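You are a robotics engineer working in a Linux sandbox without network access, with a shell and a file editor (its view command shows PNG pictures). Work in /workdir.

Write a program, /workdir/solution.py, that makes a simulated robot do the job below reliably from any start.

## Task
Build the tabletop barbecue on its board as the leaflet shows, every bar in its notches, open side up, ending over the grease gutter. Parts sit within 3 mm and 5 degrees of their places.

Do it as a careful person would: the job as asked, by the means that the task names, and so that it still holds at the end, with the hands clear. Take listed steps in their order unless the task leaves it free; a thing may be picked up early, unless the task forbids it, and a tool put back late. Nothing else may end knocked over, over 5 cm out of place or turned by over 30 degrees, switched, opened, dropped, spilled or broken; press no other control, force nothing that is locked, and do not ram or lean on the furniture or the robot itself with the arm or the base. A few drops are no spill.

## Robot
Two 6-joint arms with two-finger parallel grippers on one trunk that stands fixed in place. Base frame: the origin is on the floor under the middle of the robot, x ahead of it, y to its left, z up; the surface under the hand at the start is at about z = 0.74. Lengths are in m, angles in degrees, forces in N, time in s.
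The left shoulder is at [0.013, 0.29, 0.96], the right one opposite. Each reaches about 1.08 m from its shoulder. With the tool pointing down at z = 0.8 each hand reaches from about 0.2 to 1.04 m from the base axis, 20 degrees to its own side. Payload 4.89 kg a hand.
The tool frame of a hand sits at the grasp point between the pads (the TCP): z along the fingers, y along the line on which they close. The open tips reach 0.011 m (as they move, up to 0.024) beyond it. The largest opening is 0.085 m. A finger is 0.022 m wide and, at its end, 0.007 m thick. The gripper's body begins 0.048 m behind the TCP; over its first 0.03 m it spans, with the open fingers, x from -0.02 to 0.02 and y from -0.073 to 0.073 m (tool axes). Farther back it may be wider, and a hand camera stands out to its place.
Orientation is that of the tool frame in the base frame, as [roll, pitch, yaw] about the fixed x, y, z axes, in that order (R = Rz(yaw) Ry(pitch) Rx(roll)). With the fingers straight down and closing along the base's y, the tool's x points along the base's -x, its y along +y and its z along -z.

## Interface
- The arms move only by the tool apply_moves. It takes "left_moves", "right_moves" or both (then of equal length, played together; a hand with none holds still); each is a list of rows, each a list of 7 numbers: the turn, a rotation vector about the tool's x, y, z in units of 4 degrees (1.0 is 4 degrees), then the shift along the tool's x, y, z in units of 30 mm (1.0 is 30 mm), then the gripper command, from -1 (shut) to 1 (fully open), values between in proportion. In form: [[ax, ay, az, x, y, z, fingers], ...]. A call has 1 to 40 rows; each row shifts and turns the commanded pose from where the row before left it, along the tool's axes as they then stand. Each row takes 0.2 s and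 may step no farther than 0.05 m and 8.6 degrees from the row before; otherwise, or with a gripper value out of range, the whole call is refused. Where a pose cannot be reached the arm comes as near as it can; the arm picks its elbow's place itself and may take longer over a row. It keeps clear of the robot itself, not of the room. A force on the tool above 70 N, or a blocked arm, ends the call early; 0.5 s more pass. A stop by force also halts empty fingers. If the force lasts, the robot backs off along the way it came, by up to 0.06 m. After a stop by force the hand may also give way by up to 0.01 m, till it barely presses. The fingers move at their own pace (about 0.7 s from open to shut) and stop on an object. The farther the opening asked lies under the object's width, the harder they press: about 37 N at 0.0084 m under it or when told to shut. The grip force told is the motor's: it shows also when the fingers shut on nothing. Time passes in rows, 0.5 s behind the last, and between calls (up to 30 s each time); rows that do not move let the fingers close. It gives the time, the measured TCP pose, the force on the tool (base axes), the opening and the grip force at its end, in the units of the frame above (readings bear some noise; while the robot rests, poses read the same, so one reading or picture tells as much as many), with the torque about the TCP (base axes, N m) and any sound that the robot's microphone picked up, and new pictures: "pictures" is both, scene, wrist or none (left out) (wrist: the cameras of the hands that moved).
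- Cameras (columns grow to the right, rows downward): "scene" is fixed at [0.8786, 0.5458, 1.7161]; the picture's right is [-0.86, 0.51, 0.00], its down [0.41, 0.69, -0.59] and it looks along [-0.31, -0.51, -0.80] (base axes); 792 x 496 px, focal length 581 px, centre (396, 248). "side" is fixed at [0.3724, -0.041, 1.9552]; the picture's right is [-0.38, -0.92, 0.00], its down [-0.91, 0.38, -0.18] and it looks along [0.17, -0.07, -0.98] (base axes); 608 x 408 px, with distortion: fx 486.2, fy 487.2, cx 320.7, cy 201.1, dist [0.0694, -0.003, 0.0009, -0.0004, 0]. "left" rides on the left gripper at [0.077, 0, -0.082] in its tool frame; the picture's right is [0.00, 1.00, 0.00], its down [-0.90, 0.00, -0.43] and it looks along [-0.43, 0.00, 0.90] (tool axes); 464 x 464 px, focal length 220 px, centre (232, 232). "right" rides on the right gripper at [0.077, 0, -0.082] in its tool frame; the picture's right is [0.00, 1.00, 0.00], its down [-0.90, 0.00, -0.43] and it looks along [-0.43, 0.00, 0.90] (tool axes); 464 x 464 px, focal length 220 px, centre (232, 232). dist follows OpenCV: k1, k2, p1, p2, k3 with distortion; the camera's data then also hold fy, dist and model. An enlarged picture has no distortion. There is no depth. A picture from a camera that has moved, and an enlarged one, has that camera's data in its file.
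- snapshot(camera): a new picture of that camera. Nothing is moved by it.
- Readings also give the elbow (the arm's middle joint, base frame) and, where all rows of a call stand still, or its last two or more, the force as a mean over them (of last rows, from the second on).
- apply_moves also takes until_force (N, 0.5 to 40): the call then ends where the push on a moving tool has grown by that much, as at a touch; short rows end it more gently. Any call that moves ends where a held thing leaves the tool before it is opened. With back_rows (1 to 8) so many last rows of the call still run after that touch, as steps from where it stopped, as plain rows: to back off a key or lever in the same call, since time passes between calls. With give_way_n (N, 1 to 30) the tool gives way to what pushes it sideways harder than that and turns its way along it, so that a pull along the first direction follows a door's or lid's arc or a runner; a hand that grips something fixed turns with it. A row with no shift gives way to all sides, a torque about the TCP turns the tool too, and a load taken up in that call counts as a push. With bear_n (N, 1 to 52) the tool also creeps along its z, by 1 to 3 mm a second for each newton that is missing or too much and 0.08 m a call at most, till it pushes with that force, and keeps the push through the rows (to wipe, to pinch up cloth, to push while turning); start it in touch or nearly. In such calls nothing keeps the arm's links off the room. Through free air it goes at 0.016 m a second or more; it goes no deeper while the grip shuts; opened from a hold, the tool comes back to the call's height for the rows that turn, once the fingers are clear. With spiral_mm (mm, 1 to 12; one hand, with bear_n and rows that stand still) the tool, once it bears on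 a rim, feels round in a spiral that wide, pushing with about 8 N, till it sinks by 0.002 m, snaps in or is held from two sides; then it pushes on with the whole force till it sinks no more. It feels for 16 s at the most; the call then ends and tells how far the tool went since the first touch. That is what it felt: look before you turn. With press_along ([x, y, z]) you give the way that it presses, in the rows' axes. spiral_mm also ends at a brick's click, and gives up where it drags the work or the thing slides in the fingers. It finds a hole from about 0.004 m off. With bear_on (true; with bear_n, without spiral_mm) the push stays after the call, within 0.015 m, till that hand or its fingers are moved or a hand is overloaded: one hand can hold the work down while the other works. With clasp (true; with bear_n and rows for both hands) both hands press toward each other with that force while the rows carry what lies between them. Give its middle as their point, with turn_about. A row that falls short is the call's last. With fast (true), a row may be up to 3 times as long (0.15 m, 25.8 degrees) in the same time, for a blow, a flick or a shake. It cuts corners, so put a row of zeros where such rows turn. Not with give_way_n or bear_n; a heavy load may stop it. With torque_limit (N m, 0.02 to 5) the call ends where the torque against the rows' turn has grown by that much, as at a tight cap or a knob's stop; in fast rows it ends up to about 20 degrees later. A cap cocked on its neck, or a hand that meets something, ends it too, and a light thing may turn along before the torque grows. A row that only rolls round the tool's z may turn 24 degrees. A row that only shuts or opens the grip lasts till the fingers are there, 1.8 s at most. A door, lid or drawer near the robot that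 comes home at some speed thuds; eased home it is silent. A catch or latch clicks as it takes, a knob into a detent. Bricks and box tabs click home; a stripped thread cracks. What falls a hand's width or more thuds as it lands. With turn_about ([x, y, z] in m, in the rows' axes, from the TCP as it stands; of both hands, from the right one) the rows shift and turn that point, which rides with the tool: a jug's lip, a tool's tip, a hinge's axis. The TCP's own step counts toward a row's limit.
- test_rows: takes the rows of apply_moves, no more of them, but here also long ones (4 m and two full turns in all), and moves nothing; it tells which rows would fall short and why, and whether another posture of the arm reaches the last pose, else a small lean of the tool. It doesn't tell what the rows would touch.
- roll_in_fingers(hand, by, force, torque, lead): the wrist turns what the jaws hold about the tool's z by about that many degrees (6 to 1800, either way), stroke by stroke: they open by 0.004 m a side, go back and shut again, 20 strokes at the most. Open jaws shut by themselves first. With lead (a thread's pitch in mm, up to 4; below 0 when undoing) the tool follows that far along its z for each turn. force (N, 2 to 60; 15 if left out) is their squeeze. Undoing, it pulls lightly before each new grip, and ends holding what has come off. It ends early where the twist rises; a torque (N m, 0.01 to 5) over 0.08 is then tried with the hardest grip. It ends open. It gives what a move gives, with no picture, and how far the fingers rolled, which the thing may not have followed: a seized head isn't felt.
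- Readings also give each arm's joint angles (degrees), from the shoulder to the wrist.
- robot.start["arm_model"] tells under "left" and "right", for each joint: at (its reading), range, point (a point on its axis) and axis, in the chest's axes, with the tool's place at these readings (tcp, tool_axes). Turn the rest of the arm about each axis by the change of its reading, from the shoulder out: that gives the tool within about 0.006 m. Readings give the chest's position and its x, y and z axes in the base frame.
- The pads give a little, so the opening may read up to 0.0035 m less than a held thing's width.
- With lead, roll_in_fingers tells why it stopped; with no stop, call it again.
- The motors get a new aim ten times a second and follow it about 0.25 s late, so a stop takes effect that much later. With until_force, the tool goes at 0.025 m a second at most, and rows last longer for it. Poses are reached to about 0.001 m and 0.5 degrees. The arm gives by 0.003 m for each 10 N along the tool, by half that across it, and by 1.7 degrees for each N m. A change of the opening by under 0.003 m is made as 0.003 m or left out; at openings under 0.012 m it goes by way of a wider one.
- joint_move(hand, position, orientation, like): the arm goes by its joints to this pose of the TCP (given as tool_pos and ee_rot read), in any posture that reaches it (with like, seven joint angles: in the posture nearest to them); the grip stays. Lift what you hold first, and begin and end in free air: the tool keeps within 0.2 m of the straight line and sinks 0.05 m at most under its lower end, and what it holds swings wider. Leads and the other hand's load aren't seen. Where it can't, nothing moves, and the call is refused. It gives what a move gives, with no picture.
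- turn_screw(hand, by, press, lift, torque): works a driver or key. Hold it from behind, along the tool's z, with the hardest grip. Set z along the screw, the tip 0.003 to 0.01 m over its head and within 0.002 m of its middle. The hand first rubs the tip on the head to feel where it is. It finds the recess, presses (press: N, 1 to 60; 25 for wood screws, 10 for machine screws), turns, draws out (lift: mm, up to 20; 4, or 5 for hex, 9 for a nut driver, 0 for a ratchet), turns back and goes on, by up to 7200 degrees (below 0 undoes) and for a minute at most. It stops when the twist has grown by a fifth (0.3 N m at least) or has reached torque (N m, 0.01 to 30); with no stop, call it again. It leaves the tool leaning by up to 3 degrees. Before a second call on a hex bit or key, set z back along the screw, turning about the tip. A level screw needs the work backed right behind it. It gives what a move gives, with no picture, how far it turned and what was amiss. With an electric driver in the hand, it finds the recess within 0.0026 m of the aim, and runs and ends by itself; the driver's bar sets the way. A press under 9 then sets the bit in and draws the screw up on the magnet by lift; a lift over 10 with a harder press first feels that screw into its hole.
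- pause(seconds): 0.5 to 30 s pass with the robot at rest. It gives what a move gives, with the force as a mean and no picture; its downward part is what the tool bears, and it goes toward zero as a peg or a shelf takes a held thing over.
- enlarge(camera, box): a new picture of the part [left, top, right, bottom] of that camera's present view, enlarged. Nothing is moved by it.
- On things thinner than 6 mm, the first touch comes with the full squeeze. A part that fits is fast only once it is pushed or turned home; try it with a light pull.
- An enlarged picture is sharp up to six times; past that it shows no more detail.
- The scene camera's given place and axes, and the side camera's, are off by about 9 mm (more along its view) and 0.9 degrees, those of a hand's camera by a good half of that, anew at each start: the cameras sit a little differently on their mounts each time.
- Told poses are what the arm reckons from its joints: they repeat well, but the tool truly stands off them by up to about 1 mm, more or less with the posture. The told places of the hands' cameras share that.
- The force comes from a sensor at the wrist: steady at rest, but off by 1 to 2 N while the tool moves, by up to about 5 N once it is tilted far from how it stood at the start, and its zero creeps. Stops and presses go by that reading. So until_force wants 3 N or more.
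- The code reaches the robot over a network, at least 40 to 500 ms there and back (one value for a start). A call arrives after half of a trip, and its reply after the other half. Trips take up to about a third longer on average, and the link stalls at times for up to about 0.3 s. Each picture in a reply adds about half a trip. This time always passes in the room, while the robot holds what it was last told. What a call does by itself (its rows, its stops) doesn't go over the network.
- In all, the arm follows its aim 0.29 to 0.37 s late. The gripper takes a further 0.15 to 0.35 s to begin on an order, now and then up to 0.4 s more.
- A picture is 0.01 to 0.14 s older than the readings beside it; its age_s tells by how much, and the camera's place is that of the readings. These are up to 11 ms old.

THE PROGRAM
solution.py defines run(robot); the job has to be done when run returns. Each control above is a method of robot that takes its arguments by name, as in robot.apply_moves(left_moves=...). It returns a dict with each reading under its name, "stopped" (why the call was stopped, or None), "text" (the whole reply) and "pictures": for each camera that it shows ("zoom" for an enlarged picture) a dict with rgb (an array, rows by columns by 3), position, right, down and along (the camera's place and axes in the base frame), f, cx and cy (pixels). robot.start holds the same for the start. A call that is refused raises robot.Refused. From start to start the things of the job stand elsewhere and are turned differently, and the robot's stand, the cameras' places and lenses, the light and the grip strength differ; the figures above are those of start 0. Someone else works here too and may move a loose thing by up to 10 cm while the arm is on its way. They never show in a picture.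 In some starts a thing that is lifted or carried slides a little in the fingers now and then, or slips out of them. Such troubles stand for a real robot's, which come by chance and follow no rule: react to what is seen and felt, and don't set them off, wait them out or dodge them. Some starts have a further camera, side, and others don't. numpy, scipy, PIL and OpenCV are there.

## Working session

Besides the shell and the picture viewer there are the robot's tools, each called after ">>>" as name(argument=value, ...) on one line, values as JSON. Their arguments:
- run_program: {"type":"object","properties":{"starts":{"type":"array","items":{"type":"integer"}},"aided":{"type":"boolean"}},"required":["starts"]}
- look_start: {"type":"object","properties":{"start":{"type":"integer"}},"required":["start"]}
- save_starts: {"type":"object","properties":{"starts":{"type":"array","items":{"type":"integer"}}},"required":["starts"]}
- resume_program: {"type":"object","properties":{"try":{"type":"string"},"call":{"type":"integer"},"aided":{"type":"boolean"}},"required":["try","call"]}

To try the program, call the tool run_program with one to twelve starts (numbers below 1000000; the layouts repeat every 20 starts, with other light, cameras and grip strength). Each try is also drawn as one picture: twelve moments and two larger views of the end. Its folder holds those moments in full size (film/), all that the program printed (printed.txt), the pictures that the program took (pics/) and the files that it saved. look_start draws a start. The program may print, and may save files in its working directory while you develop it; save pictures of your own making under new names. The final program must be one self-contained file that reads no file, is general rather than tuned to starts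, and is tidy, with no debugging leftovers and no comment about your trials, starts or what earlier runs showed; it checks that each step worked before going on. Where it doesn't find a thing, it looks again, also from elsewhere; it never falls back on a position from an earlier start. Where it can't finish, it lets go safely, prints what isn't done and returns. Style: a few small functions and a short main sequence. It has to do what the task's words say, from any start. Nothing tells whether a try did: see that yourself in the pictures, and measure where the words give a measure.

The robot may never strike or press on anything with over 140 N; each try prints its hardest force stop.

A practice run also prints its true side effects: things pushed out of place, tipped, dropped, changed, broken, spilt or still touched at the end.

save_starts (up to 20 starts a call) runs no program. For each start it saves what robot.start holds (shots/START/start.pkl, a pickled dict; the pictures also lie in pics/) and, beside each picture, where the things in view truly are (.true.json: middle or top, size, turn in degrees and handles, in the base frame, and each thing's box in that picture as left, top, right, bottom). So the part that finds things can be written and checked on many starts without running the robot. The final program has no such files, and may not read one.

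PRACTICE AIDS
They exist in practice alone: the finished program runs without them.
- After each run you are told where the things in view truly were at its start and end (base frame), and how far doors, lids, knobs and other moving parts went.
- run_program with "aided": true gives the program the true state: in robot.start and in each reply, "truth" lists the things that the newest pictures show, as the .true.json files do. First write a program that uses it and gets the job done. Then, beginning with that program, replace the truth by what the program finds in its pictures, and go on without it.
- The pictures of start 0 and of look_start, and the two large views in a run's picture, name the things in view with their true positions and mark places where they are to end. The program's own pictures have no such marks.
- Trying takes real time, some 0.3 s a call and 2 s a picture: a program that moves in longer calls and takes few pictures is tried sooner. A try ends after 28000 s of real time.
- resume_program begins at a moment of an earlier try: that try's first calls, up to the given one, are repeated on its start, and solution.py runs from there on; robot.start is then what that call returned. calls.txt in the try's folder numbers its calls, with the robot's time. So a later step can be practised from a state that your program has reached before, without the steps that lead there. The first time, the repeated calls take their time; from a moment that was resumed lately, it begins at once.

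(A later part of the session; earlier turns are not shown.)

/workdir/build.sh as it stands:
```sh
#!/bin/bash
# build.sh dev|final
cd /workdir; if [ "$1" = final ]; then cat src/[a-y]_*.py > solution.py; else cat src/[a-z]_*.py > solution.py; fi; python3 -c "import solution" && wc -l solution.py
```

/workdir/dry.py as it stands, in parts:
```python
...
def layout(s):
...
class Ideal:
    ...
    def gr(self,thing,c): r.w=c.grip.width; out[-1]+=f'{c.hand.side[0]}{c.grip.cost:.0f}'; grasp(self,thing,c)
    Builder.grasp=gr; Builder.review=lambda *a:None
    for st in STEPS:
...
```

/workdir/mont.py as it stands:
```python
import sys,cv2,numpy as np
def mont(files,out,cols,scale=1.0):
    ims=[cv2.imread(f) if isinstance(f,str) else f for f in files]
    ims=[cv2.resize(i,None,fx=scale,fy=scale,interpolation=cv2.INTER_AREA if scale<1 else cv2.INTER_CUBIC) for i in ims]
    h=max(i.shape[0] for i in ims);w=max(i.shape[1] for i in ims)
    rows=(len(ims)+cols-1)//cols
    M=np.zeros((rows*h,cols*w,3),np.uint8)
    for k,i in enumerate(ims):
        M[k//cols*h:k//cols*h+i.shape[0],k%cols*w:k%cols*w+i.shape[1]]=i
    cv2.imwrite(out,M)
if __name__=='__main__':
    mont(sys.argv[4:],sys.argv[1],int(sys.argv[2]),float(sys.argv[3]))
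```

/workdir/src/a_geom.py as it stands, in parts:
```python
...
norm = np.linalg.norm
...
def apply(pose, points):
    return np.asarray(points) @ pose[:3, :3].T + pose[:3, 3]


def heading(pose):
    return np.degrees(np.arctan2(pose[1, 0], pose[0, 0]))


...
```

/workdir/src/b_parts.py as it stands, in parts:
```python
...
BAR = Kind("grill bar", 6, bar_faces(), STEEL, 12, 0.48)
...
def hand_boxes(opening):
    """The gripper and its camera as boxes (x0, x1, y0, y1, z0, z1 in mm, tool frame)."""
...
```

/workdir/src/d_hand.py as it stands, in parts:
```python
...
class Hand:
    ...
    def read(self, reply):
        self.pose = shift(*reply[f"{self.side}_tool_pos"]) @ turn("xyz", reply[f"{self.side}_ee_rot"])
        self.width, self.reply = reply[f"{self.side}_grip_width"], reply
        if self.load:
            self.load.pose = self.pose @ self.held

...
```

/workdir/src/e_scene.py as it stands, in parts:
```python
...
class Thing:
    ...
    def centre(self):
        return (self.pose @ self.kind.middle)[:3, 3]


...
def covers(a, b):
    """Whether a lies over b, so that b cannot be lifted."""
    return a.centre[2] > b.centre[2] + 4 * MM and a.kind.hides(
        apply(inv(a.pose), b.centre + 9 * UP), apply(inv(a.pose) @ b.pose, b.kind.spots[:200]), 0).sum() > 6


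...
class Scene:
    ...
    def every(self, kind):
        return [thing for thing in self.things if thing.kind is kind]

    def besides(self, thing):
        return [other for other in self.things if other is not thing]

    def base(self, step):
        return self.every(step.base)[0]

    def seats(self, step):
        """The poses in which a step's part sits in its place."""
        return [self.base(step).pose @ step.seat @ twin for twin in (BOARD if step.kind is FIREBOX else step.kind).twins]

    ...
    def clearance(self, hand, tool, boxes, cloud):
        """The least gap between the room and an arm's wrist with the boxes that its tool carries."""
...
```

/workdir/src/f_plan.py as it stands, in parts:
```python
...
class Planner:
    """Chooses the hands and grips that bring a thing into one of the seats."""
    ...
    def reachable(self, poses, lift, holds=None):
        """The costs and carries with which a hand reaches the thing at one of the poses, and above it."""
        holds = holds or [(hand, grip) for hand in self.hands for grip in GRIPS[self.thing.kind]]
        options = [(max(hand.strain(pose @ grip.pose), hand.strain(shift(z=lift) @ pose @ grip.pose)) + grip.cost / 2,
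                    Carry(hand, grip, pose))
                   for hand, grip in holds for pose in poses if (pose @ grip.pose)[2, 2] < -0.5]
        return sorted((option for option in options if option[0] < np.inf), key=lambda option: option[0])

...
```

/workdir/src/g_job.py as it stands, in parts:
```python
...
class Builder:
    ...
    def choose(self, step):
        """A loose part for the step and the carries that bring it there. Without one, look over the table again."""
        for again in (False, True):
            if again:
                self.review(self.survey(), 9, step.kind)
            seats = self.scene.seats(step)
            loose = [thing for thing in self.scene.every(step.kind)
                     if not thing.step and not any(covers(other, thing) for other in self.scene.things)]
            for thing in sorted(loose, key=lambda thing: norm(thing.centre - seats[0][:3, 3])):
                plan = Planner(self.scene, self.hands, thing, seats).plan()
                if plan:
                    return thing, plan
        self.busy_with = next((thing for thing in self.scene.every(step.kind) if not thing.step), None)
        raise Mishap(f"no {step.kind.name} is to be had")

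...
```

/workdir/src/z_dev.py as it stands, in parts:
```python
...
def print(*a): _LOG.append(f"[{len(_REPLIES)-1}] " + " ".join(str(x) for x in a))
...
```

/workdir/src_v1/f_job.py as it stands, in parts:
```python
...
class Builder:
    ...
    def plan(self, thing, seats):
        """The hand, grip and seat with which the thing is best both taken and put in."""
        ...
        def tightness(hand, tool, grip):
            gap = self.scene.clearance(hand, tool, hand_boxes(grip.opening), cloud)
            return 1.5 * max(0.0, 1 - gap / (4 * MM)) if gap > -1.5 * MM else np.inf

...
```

```bash
cd /workdir && cat rep.py && cat ls.py t7.py t1.py && sed -i 's/Builder.review=lambda \*a:None/Builder.review=Builder.survey=lambda *a:None/' dry.py && timeout 500 python3 dry.py 17 && timeout 300 python3 dry.py f 0 5 7 10
```

```text
# offline replay helpers: python3 rep.py RUN
import os,sys,glob
os.environ['OMP_NUM_THREADS']=os.environ['OPENBLAS_NUM_THREADS']='1'
for _f in sorted(glob.glob('/workdir/src/[a-z]_*.py')): exec(compile(open(_f).read(),_f,'exec'))
import types
cv2.setNumThreads(1)
from mont import mont
KN={'grill board':BOARD,'grill leg':LEG,'black firebox':FIREBOX,'coal grate':GRATE,'copper grease gutter':GUTTER,'notched rail':RAIL,'grill bar':BAR}
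BY={k.name:k for k in globals().copy().values() if isinstance(k,Kind)}
class End(BaseException): pass
class Fake:
    class Refused(Exception): pass
    def __init__(s,run):
        s.d=glob.glob(f'/workdir/runs/{run}')[-1]+'/'; s.R,s.F=pickle.load(open(s.d+'rec.pkl','rb')); s.i=0
        ids=sorted({int(os.path.basename(f).split('_')[0]) for f in glob.glob(s.d+'pics/*.png')})
        s.ids=dict(zip([i for i,r in enumerate(s.R) if r['pictures']],ids)); s.start=s.reply(0)
    def reply(s,i):
        r=dict(s.R[i]); r['pictures']={c:dict(p,rgb=cv2.imread(s.d+f'pics/{s.ids[i]:03d}_{c}.png')[...,::-1]) for c,p in r['pictures'].items()}; return r
    def __getattr__(s,name):
        def f(**k):
            s.i+=1
            if s.i>=len(s.R) or s.R[s.i]['_call'][0]!=name or set(k)!=set(s.R[s.i]['_call'][1]): raise End(s.i)
            return s.reply(s.i)
        return f
    def view(s,i,mount=None,red=None):
        r=s.reply(i); c=list(r['pictures'])[0]; j=i
        h=c if c!='zoom' else r['_call'][1]['camera']
        while h+'_tool_pos' not in s.R[j]: j-=1
        if mount is None:
            for f in s.F:
                for cc,m,rd in zip(f['calls'],f['mounts'],f['red']):
                    if h in s.R[cc]['pictures']: mount,red=m,rd
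        q=s.R[j]; H={k:types.SimpleNamespace(mount=MOUNT if mount is None else mount,table_redness=red or 0,pose=shift(*q[k+'_tool_pos'])@turn('xyz',q[k+'_ee_rot']),width=q[k+'_grip_width']) for k in ('left','right')}
        H[h].partner=H['left' if h=='right' else 'right']; return View(r['pictures'][c],H[h])
    def case(s,f): return BY[f['kind']],[s.view(*a) for a in zip(f['calls'],f['mounts'],f['red'])],[(BY[n],p) for n,p in f['others']]
def overlay(v,items,k=2,others=()):
    im=cv2.resize(np.clip(v.image[...,::-1],0,255).astype(np.uint8),None,fx=k,fy=k,interpolation=cv2.INTER_CUBIC)
    for kind,pose in items:
        for u in (Sketch(v,kind,pose,[o for o in others if tuple(o)[1] is not pose],1000).pixels+0.5)*k-0.5:
            cv2.circle(im,tuple(int(x) for x in np.round(u*16)),12,(255,255,0),-1,cv2.LINE_AA,4)
    return im
if __name__=='__main__':
    try: _run(_Rec(Fake(sys.argv[1])))
    except End as e: print('replay ends',e)
    except Exception: print(traceback.format_exc())
    _say('\n'.join(_LOG))
# one-line-per-event summary of runs: python3 ls.py 009
import sys,glob,re
for d in sorted(glob.glob(f'/workdir/runs/{sys.argv[1]}_*'),key=lambda d:int(re.findall(r'start(\d+)',d)[0])):
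    try: L=[re.sub(r' +',' ',l.rstrip()) for l in open(d+'/log.txt')]
    except OSError: print(d,'no log'); continue
    print('==',d.split('/')[-1],L[-1][:90])
    for l in L:
        if re.search('MISHAP|False|LACK (?!bar rack)|NOTE',l) or ('STOP' in l and 'changed by' not in l): print('  ',l[:130])
# in-hand truth against first guess and fits
from rep import *
from builtins import print
for d in sorted(glob.glob(f'runs/{sys.argv[1]}_*')):
    F=Fake(d[5:]); first=None; lastc=-9
    for f in F.F:
        if 'pivot' not in f['o']: continue
        c=f['calls'][-1]; r=F.R[c]; k=BY[f['kind']]; P=f['o']['pivot']; mid=k.middle@shift(0,-0.016*(k is FIREBOX))
        if c-lastc>4: first=inv(P)@f['guess']
        lastc=c; T=[t for t in r.get('truth') or [] if KN.get(t['name']) is k]
        g=(first@mid)[:3,3]; e=(inv(P)@f['pose']@mid)[:3,3]
        T=[(apply(inv(P),t['centre']),t['tilt']) for t in T]; T=[t for t in T if norm(t[0]-g)<0.03]
        if (T and norm(T[0][0]-g)>0.002) or norm(e-g)>0.002:
            print(d[9:],c,k.name,'true',(((T[0][0]-g)*1000).round(1),T[0][1]) if T else None,'fit',((e-g)*1000).round(1),round(lean(f['pose']),1),r[list(r['pictures'])[0]+'_grip_width'],r[list(r['pictures'])[0]+'_finger_force'])
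from t2 import *
for s in sys.argv[1:]:
    truth,V=setup(s); t0=time.time(); sc=Scene(); sc.things=[Thing(*truth[0])]
    ch=Chart(V); sc.table=ch.table_top()
    for kind in KINDS: sc.discover(ch,kind)
    def e(k,p):
        r=err(k,p,truth); return '%.0f/%.0f'%(norm(r[0]),r[1])+('L%.0f'%lean(p) if lean(p)>0.1 else '') if len(r[0])==3 else 'ok'
    print(s,' | '.join(k.name[-5:]+' '+' '.join(e(*t) for t in sc.every(k)) for k in KINDS),sc.table.min(0).round(2),sc.table.max(0).round(2),round(time.time()-t0))
t=sc.every(BAR)[0]; sc.things.remove(t); t0=time.time(); sc.discover(Chart(ch.best_views(*t),t.pose[:2,3],(240,240)),BAR,True); print(e(*sc.things[-1]),time.time()-t0)
17 l0 l0 l0 l0 l0 l0 r0 r0 r0 l0 l0 l0 r0 r0 no grill bar is to be had 2043 8
0 leg90:l1r0 leg90:l3 leg90:r3 leg90:l3 l0 r0 ter90:r1l1 ail90:r1l1 ail90:r1l1 bar180:r3l1 bar90:r1l1 bar45:r1 bar90:r2l0 bar90:r2l0 bar45:r1 3164 45
5 leg90:l3 leg90:l3 leg90:l3 leg90:l1r0 l0 l0 ter180:l3r1 ail90:r1l1 ail90:r1l1 bar90:r1l1 bar45:r1 bar90:r1l1 bar180:l1r1 bar180:r1l1 bar180:l4r1 3267 52
7 leg90:l1r0 leg90:l1r0 leg90:l3 leg90:r3 l0 l0 ter180:no grease gutter is to be had ail90:r1l1 ail90:r1l1 bar45:r1 bar180:r1l1 bar45:r1 bar90:r1l1 bar90:r1l1 bar45:r1 3104 54
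10 leg90:l1r0 leg90:l1r0 leg90:l3 leg90:l1r0 l0 l0 ter90:r2l0 ail90:r1l1 ail90:r1l1 bar90:r2l0 bar90:l1r1 bar90:r1l1 bar90:r1l1 bar90:r2l0 bar90:r1l1 3606 72
```

```bash
cd /workdir && cat > t8.py <<'EOF'
from dry import *
from builtins import print
s=17
r=Ideal(s); b=Builder(r); b.scene.things=layout(s); w=b.scene.things[-1].pose[0,3]+0.21; b.scene.table=np.array([(0.25,-0.7),(w,-0.7),(w,0.7),(0.25,0.7)])
for t in b.scene.things: print(t.kind.name,t.centre.round(3),round(heading(t.pose)))
for t in b.scene.every(BAR):
    print('covers',[o.kind.name for o in b.scene.things if covers(o,t)])
    P=Planner(b.scene,b.hands,t,[t.pose])
    o=P.reachable([t.pose],0.045)
    print(t.centre.round(3),len(o),sum(P.tightness(c)<9 for _,c in o))
    if not sum(P.tightness(c)<9 for _,c in o):
        for cost,c in o[:40]:
            hand,grip,pose=c
            print(hand.side,round(grip.cost,1),[ (x.kind.name,round(1000*b.scene.clearance(hand,pose@grip.pose,hand_boxes(grip.opening),apply(x.pose,x.kind.cloud)),1)) for x in b.scene.besides(t) if b.scene.clearance(hand,pose@grip.pose,hand_boxes(grip.opening),apply(x.pose,x.kind.cloud))<0])
EOF
python3 t8.py; grep -n "found" runs/009_start17/log.txt | head -30
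```

```text
board [0.558 0.186 0.752] 92
leg [0.814 0.608 0.781] -92
leg [0.813 0.56  0.781] -92
leg [0.811 0.512 0.781] -92
leg [0.81  0.464 0.781] -92
firebox [0.605 0.525 0.769] -100
coal grate [0.769 0.122 0.759] -88
notched rail [ 0.583 -0.313  0.769] -5
notched rail [ 0.58  -0.357  0.769] -5
grill bar [ 0.909 -0.093  0.748] 177
grill bar [ 0.695 -0.096  0.76 ] 0
grill bar [ 0.758 -0.015  0.748] 3
grill bar [ 0.695 -0.42   0.748] 0
grill bar [ 0.695 -0.204  0.76 ] 0
grill bar [ 0.517 -0.051  0.748] 177
grease gutter [ 0.919 -0.22   0.75 ] 28
leg holder [0.812 0.536 0.75 ] -92
rail stand [ 0.581 -0.335  0.753] -5
leaflet [0.884 0.122 0.871] 0
covers ['leaflet']
[ 0.909 -0.093  0.748] 68 20
covers []
[ 0.695 -0.096  0.76 ] 166 166
covers []
[ 0.758 -0.015  0.748] 150 114
covers []
[ 0.695 -0.42   0.748] 93 61
covers []
[ 0.695 -0.204  0.76 ] 125 121
covers []
[ 0.517 -0.051  0.748] 204 140
1:[24]   found leaflet [0.914 0.152 0.871] -1 0 0.68
2:[24]   found firebox [0.605 0.526 0.769] -100 0 0.74
3:[24]   found coal grate [0.768 0.122 0.759] 91 0 0.66
4:[24]   found leg holder [0.812 0.537 0.75 ] 88 0 0.68
5:[24]   found leg [0.81  0.464 0.781] 88 0 0.46
6:[24]   found leg [0.813 0.561 0.781] 88 0 0.44
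7:[24]   found leg [0.812 0.513 0.781] 88 0 0.44
8:[24]   found leg [0.814 0.609 0.781] 88 0 0.43
9:[24]   found rail stand [ 0.581 -0.336  0.753] 175 0 0.5
10:[24]   found notched rail [ 0.583 -0.314  0.769] 175 0 0.55
11:[24]   found notched rail [ 0.579 -0.358  0.769] 175 0 0.44
12:[24]   found grease gutter [ 0.92 -0.22  0.75] 28 0 0.71
13:[24]   found grill bar [ 0.695 -0.097  0.759] 0 1 0.72
14:[24]   found grill bar [ 0.695 -0.419  0.75 ] 0 1 0.71
15:[24]   found grill bar [ 0.695 -0.205  0.76 ] 0 0 0.69
16:[24]   found grill bar [ 0.91  -0.093  0.747] 177 0 0.64
17:[24]   found grill bar [ 0.517 -0.051  0.75 ] 177 1 0.63
18:[24]   found grill bar [ 0.758 -0.016  0.748] 3 0 0.57
19:[24]   found bar rack [ 0.694 -0.15   0.749] 0 0 0.67
```

```bash
cd /workdir && python3 - <<'EOF'
import re
p='src/g_job.py'; s=open(p).read()
old=s[s.index("            loose = [thing for thing in self.scene.every(step.kind)\n"):s.index("                plan = Planner(self.scene, self.hands, thing, seats).plan()")]
s=s.replace(old,"""            for thing in self.scene.loose(step.kind, seats[0][:3, 3]):
""")
s=s.replace("self.busy_with = next((thing for thing in self.scene.every(step.kind) if not thing.step), None)","self.busy_with = next(iter(self.scene.loose(step.kind, seats[0][:3, 3])), None)")
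open(p,'w').write(s)
p='src/e_scene.py'; s=open(p).read()
s=s.replace('''    def base(self, step):''','''    def loose(self, kind, place):
        """The parts of a kind that are not built in; those that lie free and near the place come first."""
        return sorted((thing for thing in self.every(kind) if not thing.step),
                      key=lambda thing: (any(covers(other, thing) for other in self.things), norm(thing.centre - place)))

    def base(self, step):''')
open(p,'w').write(s)
p='ls.py'; s=open(p).read()
s=s.replace("MISHAP|False","Trouble|Traceback|False")
open(p,'w').write(s)
EOF
(timeout 550 python3 dry.py > /tmp/dry.txt 2>&1 &) ; timeout 550 python3 t1.py 21 23 25 27 29 30 31 32 35 36 37 39; cat /tmp/dry.txt
```

```text
21 aflet ok | rebox 1/-0 | grate 0/0 | older 0/-0 | leg 1/-0 1/-0 1/-0 1/-0 | stand 0/-0 |  rail 1/0 0/0 | utter 2/1 |  rack ok | l bar 1/0 1/0 1/-0 1/0L0 1/-0 3/2 [ 0.28 -0.7 ] [1.08 0.7 ] 20
23 aflet ok | rebox 1/1 | grate 0/-0 | older 1/0 | leg 0/0 0/0 1/0 1/0 | stand 0/-0 |  rail 0/-0 0/-0 | utter 0/1 |  rack ok | l bar 1/-0 1/-0 0/-1 1/-0 1/-0 1/-0 [ 0.28 -0.8 ] [1.17 0.6 ] 14
25 aflet ok | rebox 1/-0 | grate 1/0 | older 0/0 | leg 0/0 1/0 1/0 1/0 | stand 1/-0 |  rail 0/-0 1/-0 | utter 0/-0 |  rack  | l bar 1/-0 0/-0 1/-1 1/-0 0/0 1/-0 [ 0.28 -0.6 ] [1.08 0.8 ] 22
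27 aflet ok | rebox 1/-0 | grate 1/-0 | older 1/0 | leg 2/0 0/0 1/0 2/0 | stand 1/-0 |  rail 1/-0 1/-0 | utter 1/-0 |  rack ok | l bar 1/0 0/0 1/0 1/-0 1/0 0/-0 [ 0.29 -0.65] [1.12 0.74] 17
29 aflet ok | rebox 1/0 | grate 0/-0 | older 1/-0 | leg 1/-0 1/-0 1/-0 1/-0 | stand 1/0 |  rail 1/0 1/0 | utter 1/0 |  rack ok | l bar 0/-0 1/0 1/-0 1/-0 1/0 0/-0 [ 0.28 -0.65] [1.08 0.74] 17
30 aflet ok | rebox 1/-0 | grate 1/0 | older 1/-0 | leg 1/-0 1/-0 1/-0 0/-0 | stand 1/0 |  rail 1/0 1/0 | utter 1/0 |  rack  | l bar 0/-0L1 1/0 1/0 1/-0L1 1/0L0 0/0 [ 0.29 -0.65] [1.17 0.74] 19
31 aflet ok | rebox 1/0 | grate 0/-0 | older 0/-0 | leg 1/-0 1/-0 1/-0 1/-0 | stand 0/0 |  rail 0/-0 1/0 | utter 1/0 |  rack ok | l bar 1/0 1/0 1/1 1/0 1/0 0/0 [ 0.29 -0.75] [1.17 0.64] 15
32 aflet ok | rebox 1/-0 | grate 0/0 | older 1/-1 | leg 1/-1 1/-1 1/-1 1/-1 | stand 1/-0 |  rail 1/-0 0/-0 | utter 0/0 |  rack ok | l bar 0/0 1/0 1/-0 1/0 1/0 0/-0 [ 0.29 -0.65] [1.08 0.74] 17
35 aflet ok | rebox 1/-0 | grate 1/-0 | older 1/-0 | leg 0/-0 1/-0 1/-0 1/-0 | stand 1/-0 |  rail 1/-0 1/-0 | utter 1/0 |  rack ok | l bar 1/0 1/0 0/0 1/0 1/0L0 2/0 [ 0.28 -0.7 ] [1.08 0.7 ] 17
36 aflet ok | rebox 1/-0 | grate 0/-0 | older 0/0 | leg 0/0 1/0 1/0 1/0 | stand 0/0 |  rail 0/0 1/0 | utter 1/-0 |  rack  | l bar 2/0L0 1/0L1 1/0L0 1/0 1/0 1/0L0 [ 0.29 -0.6 ] [1.12 0.8 ] 20
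37 aflet ok | rebox 0/0 | grate 0/-0 | older 0/0 | leg 0/0 0/0 0/0 1/0 | stand 0/-0 |  rail 1/-0 1/-0 | utter 1/-0 |  rack ok | l bar 1/-0 0/0 0/0L0 0/-0L0 1/-0 0/-0 [ 0.29 -0.55] [1.12 0.85] 20
39 aflet ok | rebox 1/0 | grate 1/0 | older 1/-0 | leg 0/-0 1/-0 0/-0 1/-0 | stand 0/-1 |  rail 1/-0 0/-1 | utter 1/-0 |  rack ok | l bar 1/-0 1/-0 1/-0 1/-0 1/-0 1/0L0 [ 0.28 -0.7 ] [1.17 0.7 ] 16
1/-0 0.7261652946472168
0 l0 l0 l0 l0 l0 r0 r0 r0 r0 r0 r0 r0 r1 r1 r0 2255 11
1 l0 l0 l0 l0 l0 l0 r0 r0 r0 r1 r0 r0 r0 r0 r0 2075 7
2 l0 l0 l0 l0 l0 l0 r0 r0 r0 r0 r0 r0 r0 r0 r0 2035 10
3 l0 l0 l0 l1 l0 r0 r0 r0 r0 r0 r0 r0 r0 r1 r0 2083 8
4 l0 l0 l0 l0 l0 l0 r0 r0 r0 r0 r0 r0 r0 r1 r0 2244 10
5 l0 l0 l0 l0 l0 l0 r0 r0 r0 r0 r0 r0 r0 r1 r0 2071 12
6 l0 l0 l0 l0 l0 l0 r0 r0 r0 l0 r1 r1 r1 r1 r0 2212 8
7 l0 l0 l0 l0 l0 l0 r0 r0 r0 r0 r0 r0 r1 r1 r0 2159 8
8 l0 l0 l0 l0 l0 l0 r0 r0 r0 r0 r0 r1 r1 r0 r0 2260 8
9 l0 l0 l0 l0 l0 l0 r0 r0 r0 r0 r0 r0 r1 r0 r0 2271 9
10 l0 l0 l0 l0 l0 l0 r0 r0 r0 l0 r1 r0 r1 r1 r0 2349 9
11 l0 l0 l0 l0 l0 r0 r0 r0 r0 r0 r0 r0 r0 r1 r0 2048 7
12 l0 l0 l0 l0 l0 l0 r0 r0 r0 r0 r0 r0 r0 r0 r0 2211 9
13 l0 l0 l0 l0 l0 l0 r0 r0 r0 r0 r0 r0 r0 r0 r0 2150 7
14 l0 l0 l0 l0 l0 l0 r0 r0 r0 r0 r0 r0 r1 r1 r0 2177 8
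15 l0 l0 l0 l0 l0 l0 r0 r0 r0 r0 r0 r0 r0 r0 r0 2068 7
16 l0 l0 l0 l0 l0 l0 r1 r0 r0 r0 r0 r0 r1 r1 r0 2144 10
17 l0 l0 l0 l0 l0 l0 r0 r0 r0 l0 l0 l0 r0 r0 r2 2181 7
18 l0 l0 l0 l0 l0 l0 r0 r0 r0 r0 r0 r0 r0 r1 r0 2127 8
19 l0 l0 l0 l0 l0 r0 r0 r0 r0 r0 r0 r1 r0 r0 r0 2087 7
```

```bash
cd /workdir && ./build.sh dev
```

```text
1337 solution.py
```

>>> run_program(starts=[4,10], aided=true)

```text
start 4: the program ran to its end; ended at 847 s after 291 calls; force stops 0; side effects: none; picture: runs/010_start4/film.png
truly, at the start (base frame, m): grill board middle [0.499, 0.01, 0.752], turned 175.0 degrees; grill leg middle [0.798, 0.359, 0.781], turned -95.0 degrees; grill leg middle [0.793, 0.311, 0.781], turned -95.0 degrees; grill leg middle [0.789, 0.263, 0.781], turned -95.0 degrees; grill leg middle [0.784, 0.215, 0.781], turned -95.0 degrees; black firebox middle [0.554, 0.281, 0.769], turned -170.0 degrees; coal grate middle [0.76, 0.008, 0.759], turned -88.0 degrees; notched rail middle [0.575, -0.518, 0.769], turned 31.0 degrees; notched rail middle [0.597, -0.556, 0.769], turned 31.0 degrees; grill bar middle [0.649, -0.195, 0.76], turned -92.0 degrees; grill bar middle [0.648, -0.231, 0.76], turned -92.0 degrees; grill bar middle [0.5, -0.238, 0.748], turned -165.0 degrees; grill bar middle [0.645, -0.303, 0.76], turned -92.0 degrees; grill bar middle [0.644, -0.339, 0.76], turned -92.0 degrees; grill bar middle [0.642, -0.375, 0.76], turned -92.0 degrees; copper grease gutter middle [0.817, -0.301, 0.75], turned -84.0 degrees
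truly, at the end (base frame, m): grill board middle [0.499, 0.01, 0.752], turned 175.0 degrees; grill leg middle [0.368, -0.038, 0.785], turned -125.0 degrees; grill leg middle [0.379, 0.081, 0.785], turned -163.0 degrees; grill leg middle [0.619, -0.062, 0.785], turned -95.0 degrees; grill leg middle [0.63, 0.057, 0.785], turned -94.0 degrees; black firebox middle [0.501, 0.024, 0.835], turned 175.0 degrees; coal grate middle [0.5, 0.009, 0.829], turned 175.0 degrees; notched rail middle [0.504, 0.061, 0.857], turned -5.0 degrees; notched rail middle [0.495, -0.043, 0.861], turned -5.0 degrees; grill bar middle [0.59, 0.009, 0.877], turned -5.0 degrees; grill bar middle [0.554, 0.012, 0.877], turned -5.0 degrees; grill bar middle [0.518, 0.014, 0.877], turned -5.0 degrees; grill bar middle [0.482, 0.018, 0.877], turned -5.0 degrees; grill bar middle [0.447, 0.021, 0.877], turned -5.0 degrees; grill bar middle [0.411, 0.025, 0.877], turned -5.0 degrees; copper grease gutter middle [0.51, 0.105, 0.842], turned 175.0 degrees
[291] The barbecue is built. 292 cpu 74

start 10: the program ran to its end; ended at 826 s after 313 calls; force stops 0; side effects: none; picture: runs/010_start10/film.png
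truly, at the start (base frame, m): grill board middle [0.561, 0.114, 0.752], turned -115.0 degrees; grill leg middle [0.954, 0.445, 0.781], turned -104.0 degrees; grill leg middle [0.942, 0.399, 0.781], turned -104.0 degrees; grill leg middle [0.93, 0.352, 0.781], turned -104.0 degrees; grill leg middle [0.919, 0.306, 0.781], turned -104.0 degrees; black firebox middle [0.701, 0.535, 0.769], turned -70.0 degrees; coal grate middle [0.836, 0.144, 0.759], turned -92.0 degrees; notched rail middle [0.766, -0.425, 0.769], turned 3.0 degrees; notched rail middle [0.768, -0.469, 0.769], turned 3.0 degrees; grill bar middle [0.77, -0.113, 0.76], turned -95.0 degrees; grill bar middle [0.767, -0.149, 0.76], turned -95.0 degrees; grill bar middle [0.764, -0.185, 0.76], turned -95.0 degrees; grill bar middle [0.761, -0.221, 0.76], turned -95.0 degrees; grill bar middle [0.758, -0.257, 0.76], turned -95.0 degrees; grill bar middle [0.604, -0.233, 0.748], turned 174.0 degrees; copper grease gutter middle [0.9, -0.274, 0.75], turned 95.0 degrees
truly, at the end (base frame, m): grill board middle [0.561, 0.114, 0.752], turned -115.0 degrees; grill leg middle [0.559, 0.254, 0.785], turned -115.0 degrees; grill leg middle [0.668, 0.203, 0.785], turned -119.0 degrees; grill leg middle [0.454, 0.025, 0.785], turned -175.0 degrees; grill leg middle [0.562, -0.025, 0.785], turned -145.0 degrees; black firebox middle [0.547, 0.12, 0.835], turned -115.0 degrees; coal grate middle [0.561, 0.114, 0.829], turned -115.0 degrees; notched rail middle [0.515, 0.135, 0.857], turned 65.0 degrees; notched rail middle [0.609, 0.092, 0.861], turned 65.0 degrees; grill bar middle [0.592, 0.199, 0.877], turned -115.0 degrees; grill bar middle [0.577, 0.167, 0.877], turned -115.0 degrees; grill bar middle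 [0.547, 0.101, 0.877], turned -115.0 degrees; grill bar middle [0.531, 0.068, 0.877], turned -115.0 degrees; grill bar middle [0.516, 0.035, 0.877], turned -115.0 degrees; grill bar middle [0.562, 0.134, 0.877], turned 65.0 degrees; copper grease gutter middle [0.474, 0.153, 0.842], turned 65.0 degrees
[313] The barbecue is built. 314 cpu 78
```

```bash
cd /workdir && python3 ls.py 010; sed 's/  */ /g' runs/010_start4/log.txt | cut -c1-120 | tail -n +20
```

```text
== 010_start4 [291] The barbecue is built.
== 010_start10 [313] The barbecue is built.
[28] fit leg True [0.5, 0.41] [-0.6 0.4 0. ] [0. 0. 0.]
[34] fit leg HELD True [0.48, 0.62] [-0.1 0.3 -0.2] [ 0. -0.3 -0. ]
[36] fit leg HELD True [0.5, 0.74] [ 0.3 0.1 -0.1] [-0. -0.2 -0. ]
[36] fit board True [0.81, 0.77] [-0.1 -0.5 -0. ] [ 0. 0. -0.1]
[42] fit board True [0.81, 0.9] [-0.1 0.1 0. ] [0. 0. 0.1]
[42] fit leg True [0.58, 0.67] [-0.3 0.3 0. ] [ 0. 0. -0.]
[42] verify leg True [0.3 0.3 0. ] 0.0
[44] fit leg True [0.47, 0.41] [-0. 0.4 0. ] [0. 0. 0.]
[50] fit leg HELD True [0.46, 0.67] [-0.2 0.3 -0.5] [-0. -0.3 -0. ]
[52] fit leg HELD True [0.48, 0.6] [-0. 0.1 -0.1] [-0. -0.2 -0. ]
[52] fit board True [0.9, 0.9] [-0. 0.4 0. ] [ 0. 0. -0.]
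[58] fit board True [0.91, 0.89] [ 0. -0.1 0. ] [ 0. 0. -0.]
[58] fit leg True [0.54, 0.65] [-0.2 0.3 0. ] [0. 0. 0.]
[58] verify leg True [0.3 0.2 0. ] 0.0
[60] fit leg True [0.41, 0.41] [-0.1 0.3 0. ] [0. 0. 0.]
[66] fit leg HELD True [0.41, 0.59] [ 0.2 0.3 16.5] [ 0.1 -0.3 -0. ]
[68] fit leg HELD True [0.43, 0.69] [-0.3 0. 0.3] [ 0. -0. 0.]
[68] fit board True [0.87, 0.88] [-0.1 0.2 -0. ] [0. 0. 0.1]
[70] STOP stopped in row 5 (left hand): the force on the tool changed by as much [[0.0, -0.3, 0.4]]
[74] fit board True [0.84, 0.82] [0.1 0.1 0. ] [0. 0. 0.]
[74] fit leg True [0.59, 0.62] [-0.1 -0.1 0. ] [0. 0. 0.]
[74] verify leg True [ 0. 0.1 -0. ] 0.0
[76] fit leg True [0.46, 0.42] [0.3 0.7 0. ] [0. 0. 0.]
[83] fit leg HELD True [0.42, 0.65] [-0.4 0.3 -0.2] [-0. -0.2 -0. ]
[85] fit leg HELD True [0.48, 0.72] [ 0.1 0.1 -0.3] [-0.1 -0.2 -0. ]
[85] fit board True [0.84, 0.86] [-0.2 -0.4 -0. ] [ 0. 0. -0.]
[91] fit board True [0.86, 0.89] [ 0.1 0.2 -0. ] [0. 0. 0.]
[91] fit leg True [0.62, 0.63] [-0.4 0. 0. ] [ 0. 0. -0.]
[91] verify leg True [ 0.2 0.4 -0. ] 0.0
[94] fit firebox True [0.63, 0.71] [1.2 0.7 0. ] [ 0. 0. -0.2]
[100] fit firebox HELD True [0.73, 0.79] [-0.5 -0.1 0.2] [-0.6 -0.1 -0.1]
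[102] fit firebox HELD True [0.73, 0.77] [-0. -0.1 0.2] [ 0.1 -0.1 0. ]
[102] fit board True [0.79, 0.86] [ 0.1 -0.1 0. ] [ 0. 0. -0.]
[115] fit board True [0.85, 0.87, 0.82] [0.2 0.3 0. ] [ 0. 0. -0.]
[115] fit firebox True [0.71, 0.73, 0.71] [-0.9 0.7 -0. ] [0. 0. 0.2]
[115] verify firebox True [-0.9 0.7 -0. ] 0.2
[118] fit coal grate True [0.66, 0.71] [0.4 0.8 0. ] [0. 0. 0.1]
[124] fit coal grate HELD True [0.71, 0.65] [0.1 0.1 0.1] [ 0.1 -0.1 0. ]
[126] fit coal grate HELD True [0.73, 0.65] [ 0. 0. -0.2] [ 0. -0. 0.]
[126] fit firebox True [0.64, 0.62] [ 0. -0. -0.] [ 0. 0. -0.]
[128] STOP stopped in row 5 (left hand): the force on the tool changed by as much [[-0.4, -0.9, -1.9]]
[132] fit firebox True [0.64, 0.75] [ 0.1 -0.1 -0. ] [ 0. 0. -0.]
[132] fit coal grate True [0.72, 0.7] [-0.1 -0. 0. ] [0. 0. 0.2]
[132] verify coal grate True [0.1 0. 0. ] 0.2
[136] fit grease gutter True [0.77, 0.84] [-0.5 1.2 0. ] [0. 0. 0.1]
[142] fit grease gutter HELD True [0.75, 0.78] [ 1.1 -0.2 -1.3] [ 0. 0.2 -0. ]
[144] fit grease gutter HELD True [0.72, 0.78] [ 0. -0. -0.2] [-0. 0. 0.2]
[144] fit firebox True [0.54, 0.35] [ 0.1 -0. 0. ] [0. 0. 0.]
[150] fit firebox True [0.75, 0.71] [-0. 0.4 0. ] [0. 0. 0.]
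[150] fit grease gutter True [0.76, 0.79] [0.8 0.2 0. ] [0. 0. 0.3]
[150] verify grease gutter True [-0.8 -0.2 -0. ] 0.3
[153] fit notched rail True [0.68, 0.7] [0.3 0. 0. ] [ 0. 0. -0.1]
[159] fit notched rail HELD True [0.7, 0.63] [ 0.3 -0.3 2.3] [-0.1 0. -0.1]
[161] fit notched rail HELD True [0.76, 0.64] [-0. -0.1 0.2] [0. 0.1 0.1]
[161] fit firebox True [0.7, 0.66] [ 0. -0.1 0. ] [ 0. 0. -0.]
[167] fit firebox True [0.69, 0.72] [0.1 0.1 0. ] [ 0. 0. -0.]
[167] fit notched rail True [0.71, 0.7] [ 0. 0.2 -0. ] [0. 0. 0.2]
[167] verify notched rail True [-0. -0.2 -0. ] 0.2
[169] fit notched rail True [0.69, 0.71] [ 0.2 -0.1 0. ] [0. 0. 0.]
[175] fit notched rail HELD True [0.7, 0.67] [ 0.3 -0.3 -0.6] [-0.1 0. -0.1]
[177] fit notched rail HELD True [0.72, 0.7] [ 0. -0. 0.2] [-0. -0.1 0. ]
[177] fit firebox True [0.73, 0.51] [ 0.1 0.2 -0. ] [0. 0. 0.]
[183] fit firebox True [0.71, 0.73] [ 0. 0.3 -0. ] [0. 0. 0.]
[183] fit notched rail True [0.69, 0.69] [0.5 0.4 0. ] [0. 0. 0.1]
[183] verify notched rail True [-0.5 -0.4 0. ] 0.1
[186] fit grill bar True [0.74, 0.84] [0.2 0.1 0. ] [0. 0. 0.]
[192] fit grill bar HELD True [0.73, 0.76] [ 0.3 -0.2 -0.2] [ 0. -0.1 -0. ]
[194] fit grill bar HELD True [0.74, 0.7] [-0.2 -0.1 0.1] [0.1 0. 0. ]
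[194] fit firebox True [0.7, 0.68] [-0.1 0.1 0. ] [0. 0. 0.]
[196] STOP stopped in row 5 (right hand): the force on the tool changed by as muc [[0.7, -0.5, 1.1]]
[198] fit grill bar HELD True [0.73, 0.64] [-0.1 0. 1.7] [ 0. 0. -0.]
[202] fit firebox True [0.71, 0.7] [-0.1 0.1 0. ] [ 0. 0. -0.]
[202] fit grill bar True [0.8, 0.64] [-0.4 -0.4 0. ] [0. 0. 0.]
[202] verify grill bar True [ 0.4 -0.4 0. ] 0.0
[204] fit grill bar True [0.74, 0.86] [0.1 0.8 0. ] [0. 0. 0.]
[210] fit grill bar HELD True [0.74, 0.72] [ 0.3 -0.2 0.8] [ 0.1 -0. -0.1]
[212] fit grill bar HELD True [0.74, 0.7] [-0. -0.1 0.3] [ 0.1 -0. 0. ]
[212] fit firebox True [0.69, 0.71] [-0.1 0. -0. ] [0. 0. 0.]
[218] fit firebox True [0.74, 0.68] [-0. -0.1 0. ] [0. 0. 0.]
[218] fit grill bar True [0.79, 0.6] [-0.3 -0.1 0. ] [-0. -0. -0.2]
[218] verify grill bar True [ 0.1 -0.3 0. ] 0.2
[220] fit grill bar True [0.69, 0.89] [-0.1 0.7 0. ] [ 0. 0. -0.2]
[226] fit grill bar HELD True [0.74, 0.75] [-0.1 -0.2 0.4] [ 0. 0.1 -0.1]
[228] fit grill bar HELD True [0.72, 0.69] [-0.1 -0. 1.4] [ 0. 0. -0.]
[228] fit firebox True [0.71, 0.63] [0. 0.1 0. ] [0. 0. 0.]
[234] fit firebox True [0.73, 0.64] [ 0.1 0. -0. ] [0. 0. 0.]
[234] fit grill bar True [0.81, 0.62] [ 0.4 0. -0. ] [-0. -0. -0.2]
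[234] verify grill bar True [-0. 0.4 0. ] 0.2
[236] fit grill bar True [0.74, 0.83] [0.1 0. 0. ] [ 0. 0. -0.2]
[242] fit grill bar HELD True [0.74, 0.72] [-0.1 -0.2 0.4] [ 0.1 -0.1 -0. ]
[244] fit grill bar HELD True [0.73, 0.68] [ 0.1 -0.1 0.6] [0.1 0.1 0. ]
[244] fit firebox True [0.61, 0.67] [ 0. -0. 0.] [ 0. 0. -0.]
[250] fit firebox True [0.63, 0.59] [0. 0.1 0. ] [ 0. 0. -0.]
[250] fit grill bar True [0.82, 0.62] [ 0.2 -0. -0. ] [0. 0. 0.2]
[250] verify grill bar True [0. 0.2 0. ] 0.2
[252] fit grill bar True [0.69, 0.83] [0.4 0.8 0. ] [0. 0. 0.4]
[258] fit grill bar HELD True [0.75, 0.73] [-0. -0.2 -0.5] [0.1 0. 0. ]
[260] fit grill bar HELD True [0.74, 0.76] [-0.1 -0. 0. ] [ 0.1 0.2 -0. ]
[260] fit firebox True [0.52, 0.65] [ 0. -0.1 0. ] [ 0. 0. -0.]
[266] fit firebox True [0.59, 0.62] [-0. 0.1 0. ] [ 0. 0. -0.]
[266] fit grill bar True [0.81, 0.61] [ 0.2 -0.1 -0. ] [-0. 0. -0.]
[266] verify grill bar True [0.1 0.2 0. ] 0.0
[268] fit grill bar True [0.73, 0.82] [0.2 1.9 0. ] [0. 0. 0.1]
[274] fit grill bar HELD True [0.75, 0.57] [-0.1 -0.2 0.1] [ 0.1 0.2 -0.1]
[276] fit grill bar HELD True [0.74, 0.78] [0.1 0. 0.2] [ 0. 0.1 -0.1]
[276] fit firebox True [0.54, 0.67] [-0. -0. 0.] [ 0. 0. -0.]
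[282] fit firebox True [0.56, 0.67] [-0.1 -0.1 0. ] [ 0. 0. -0.]
[282] fit grill bar True [0.78, 0.62] [-0. 0.2 0. ] [-0. 0. -0.2]
[282] verify grill bar True [-0.2 -0. 0. ] 0.2
[290] fit grill bar True [0.54, 0.68, 0.76] [-0.6 -1.1 0. ] [0. 0. 0.]
[290] verify grill bar True [ 1.1 -0.6 0. ] 0.0
[290] fit grill bar True [0.69, 0.67, 0.53] [ 0.1 -1. -0. ] [0. 0. 0.]
[290] verify grill bar True [1. 0.1 0. ] 0.0
[290] fit grill bar True [0.58, 0.66, 0.65] [ 2.1 0.4 -0.1] [-0. 0. -0.2]
[290] verify grill bar True [-0.4 2.1 0. ] 0.2
[290] fit grill bar True [0.58, 0.68, 0.75] [-1.1 0.1 0. ] [0. 0. 0.1]
[290] verify grill bar True [-0.1 -1.1 0. ] 0.1
[290] fit grill bar True [0.64, 0.63, 0.76] [-0.1 -0.9 0. ] [-0. 0. -0.2]
[290] verify grill bar True [ 0.9 -0.1 0. ] 0.2
[290] fit grill bar True [0.5, 0.69, 0.68] [ 0.2 -0.2 -0. ] [-0. -0. -0.5]
[290] verify grill bar True [0.2 0.2 0. ] 0.5
[291] The barbecue is built.
```

View /workdir/runs/010_start4/film.png

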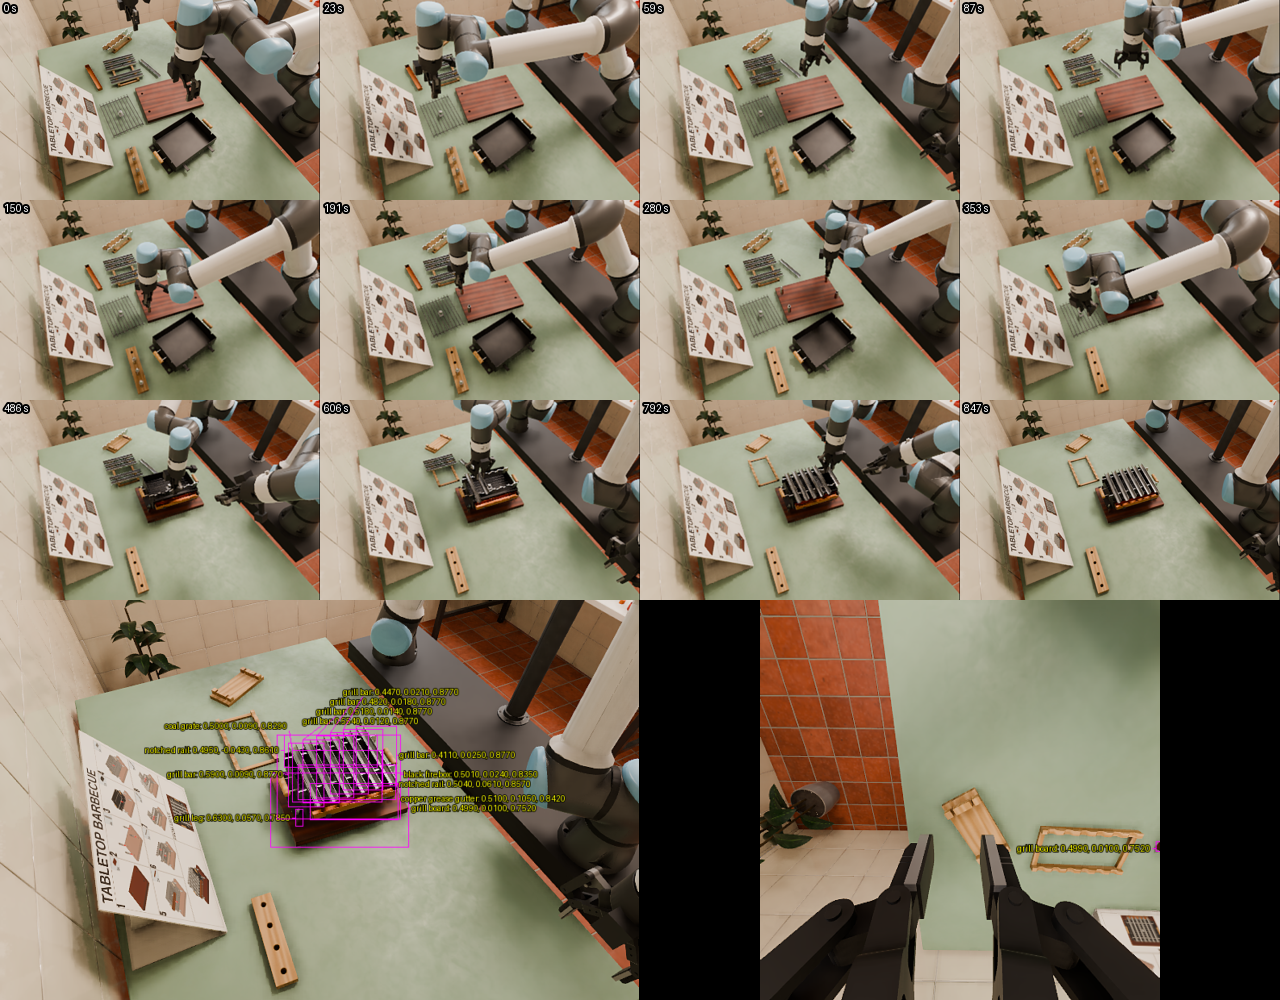

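```bash
cd /workdir && ls runs/010_start4 runs/010_start4/film; ls runs/010_start4/pics | head -8; du -sh runs; df -h . | tail -1; tail -3 runs/010_start4/calls.txt; sed 's/  */ /g' runs/010_start10/log.txt | grep -E "verify|STOP|HELD" | cut -c1-100 | awk '/HELD/{n=split($0,a,/[\[\]]/); split(a[6],b," "); if (b[3]>1.5||b[3]<-1.5||b[1]>1.5||b[1]<-1.5) print; next} {print}'
```

```text
runs/010_start4:
calls.txt
film
film.png
log.txt
pics
printed.txt
rec.pkl
solution.py

runs/010_start4/film:
00_0s.png
01_23s.png
02_59s.png
03_87s.png
04_150s.png
05_191s.png
06_280s.png
07_353s.png
08_486s.png
09_606s.png
10_792s.png
11_847s.png
000_left.json
000_left.png
000_right.json
000_right.png
000_scene.json
000_scene.png
000_side.json
000_side.png
1.1G	runs
/dev/vda        252G  2.6G   79G   4% /
289 837.6 s apply_moves
290 838.6 s apply_moves
291 847.1 s apply_moves
[37] STOP stopped in row 6 (left hand): the force on the tool changed by as much [[-0.7, 0.3, -1.1]]
[47] verify leg True [ 0. -0.5 -0. ] 0.0
[58] STOP stopped in row 6 (left hand): the force on the tool changed by as much [[0.1, 0.0, -1.2]]
[64] STOP stopped in row 5 (left hand): the force on the tool changed by as much [[-0.1, -0.2, -0.2]
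[68] verify leg True [ 0. -0.2 0. ] 0.0
[80] STOP stopped in row 5 (left hand): the force on the tool changed by as much [[0.7, 0.1, 0.9]]
[84] verify leg True [-0.3 -0.8 0. ] 0.0
[96] STOP stopped in row 4 (left hand): the force on the tool changed by as much [[-0.5, 0.4, -1.4]]
[101] STOP stopped in row 6 (left hand): the force on the tool changed by as much [[-0.1, 0.3, -0.4]
[111] verify leg True [ 0.3 0.7 -0. ] 0.0
[135] verify firebox True [-0.3 -1.1 0. ] 0.0
[148] STOP stopped in row 5 (left hand): the force on the tool changed by as much [[-0.3, 0.1, -2.2]
[152] verify coal grate True [0.5 0.4 0. ] 0.3
[167] STOP stopped in row 5 (right hand): the force on the tool changed by as muc [[-0.2, -0.4, 0.8]
[171] verify grease gutter True [ 1.6 0.3 -0. ] 0.1
[188] verify notched rail True [-0.6 0. -0. ] 0.2
[204] verify notched rail True [-0.7 0.1 0. ] 0.1
[222] verify grill bar True [-0.2 -0.1 -0. ] 0.2
[240] verify grill bar True [ 0.2 -0.1 -0. ] 0.1
[256] verify grill bar True [ 0.4 0.5 -0. ] 0.3
[272] verify grill bar True [-0.3 0.5 -0. ] 0.3
[288] verify grill bar True [ 0.2 0.1 -0. ] 0.3
[304] verify grill bar True [-0.2 0.4 -0. ] 0.1
[312] verify grill bar True [-0. 0.7 -0. ] 0.2
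[312] verify grill bar True [ 0.1 0.3 -0. ] 0.2
[312] verify grill bar True [-0.7 0.7 -0. ] 0.3
[312] verify grill bar True [-0. -0.3 -0. ] 0.5
[312] verify grill bar True [-0.6 0.2 -0. ] 0.0
[312] verify grill bar True [-1.4 0.3 -0. ] 0.4
```

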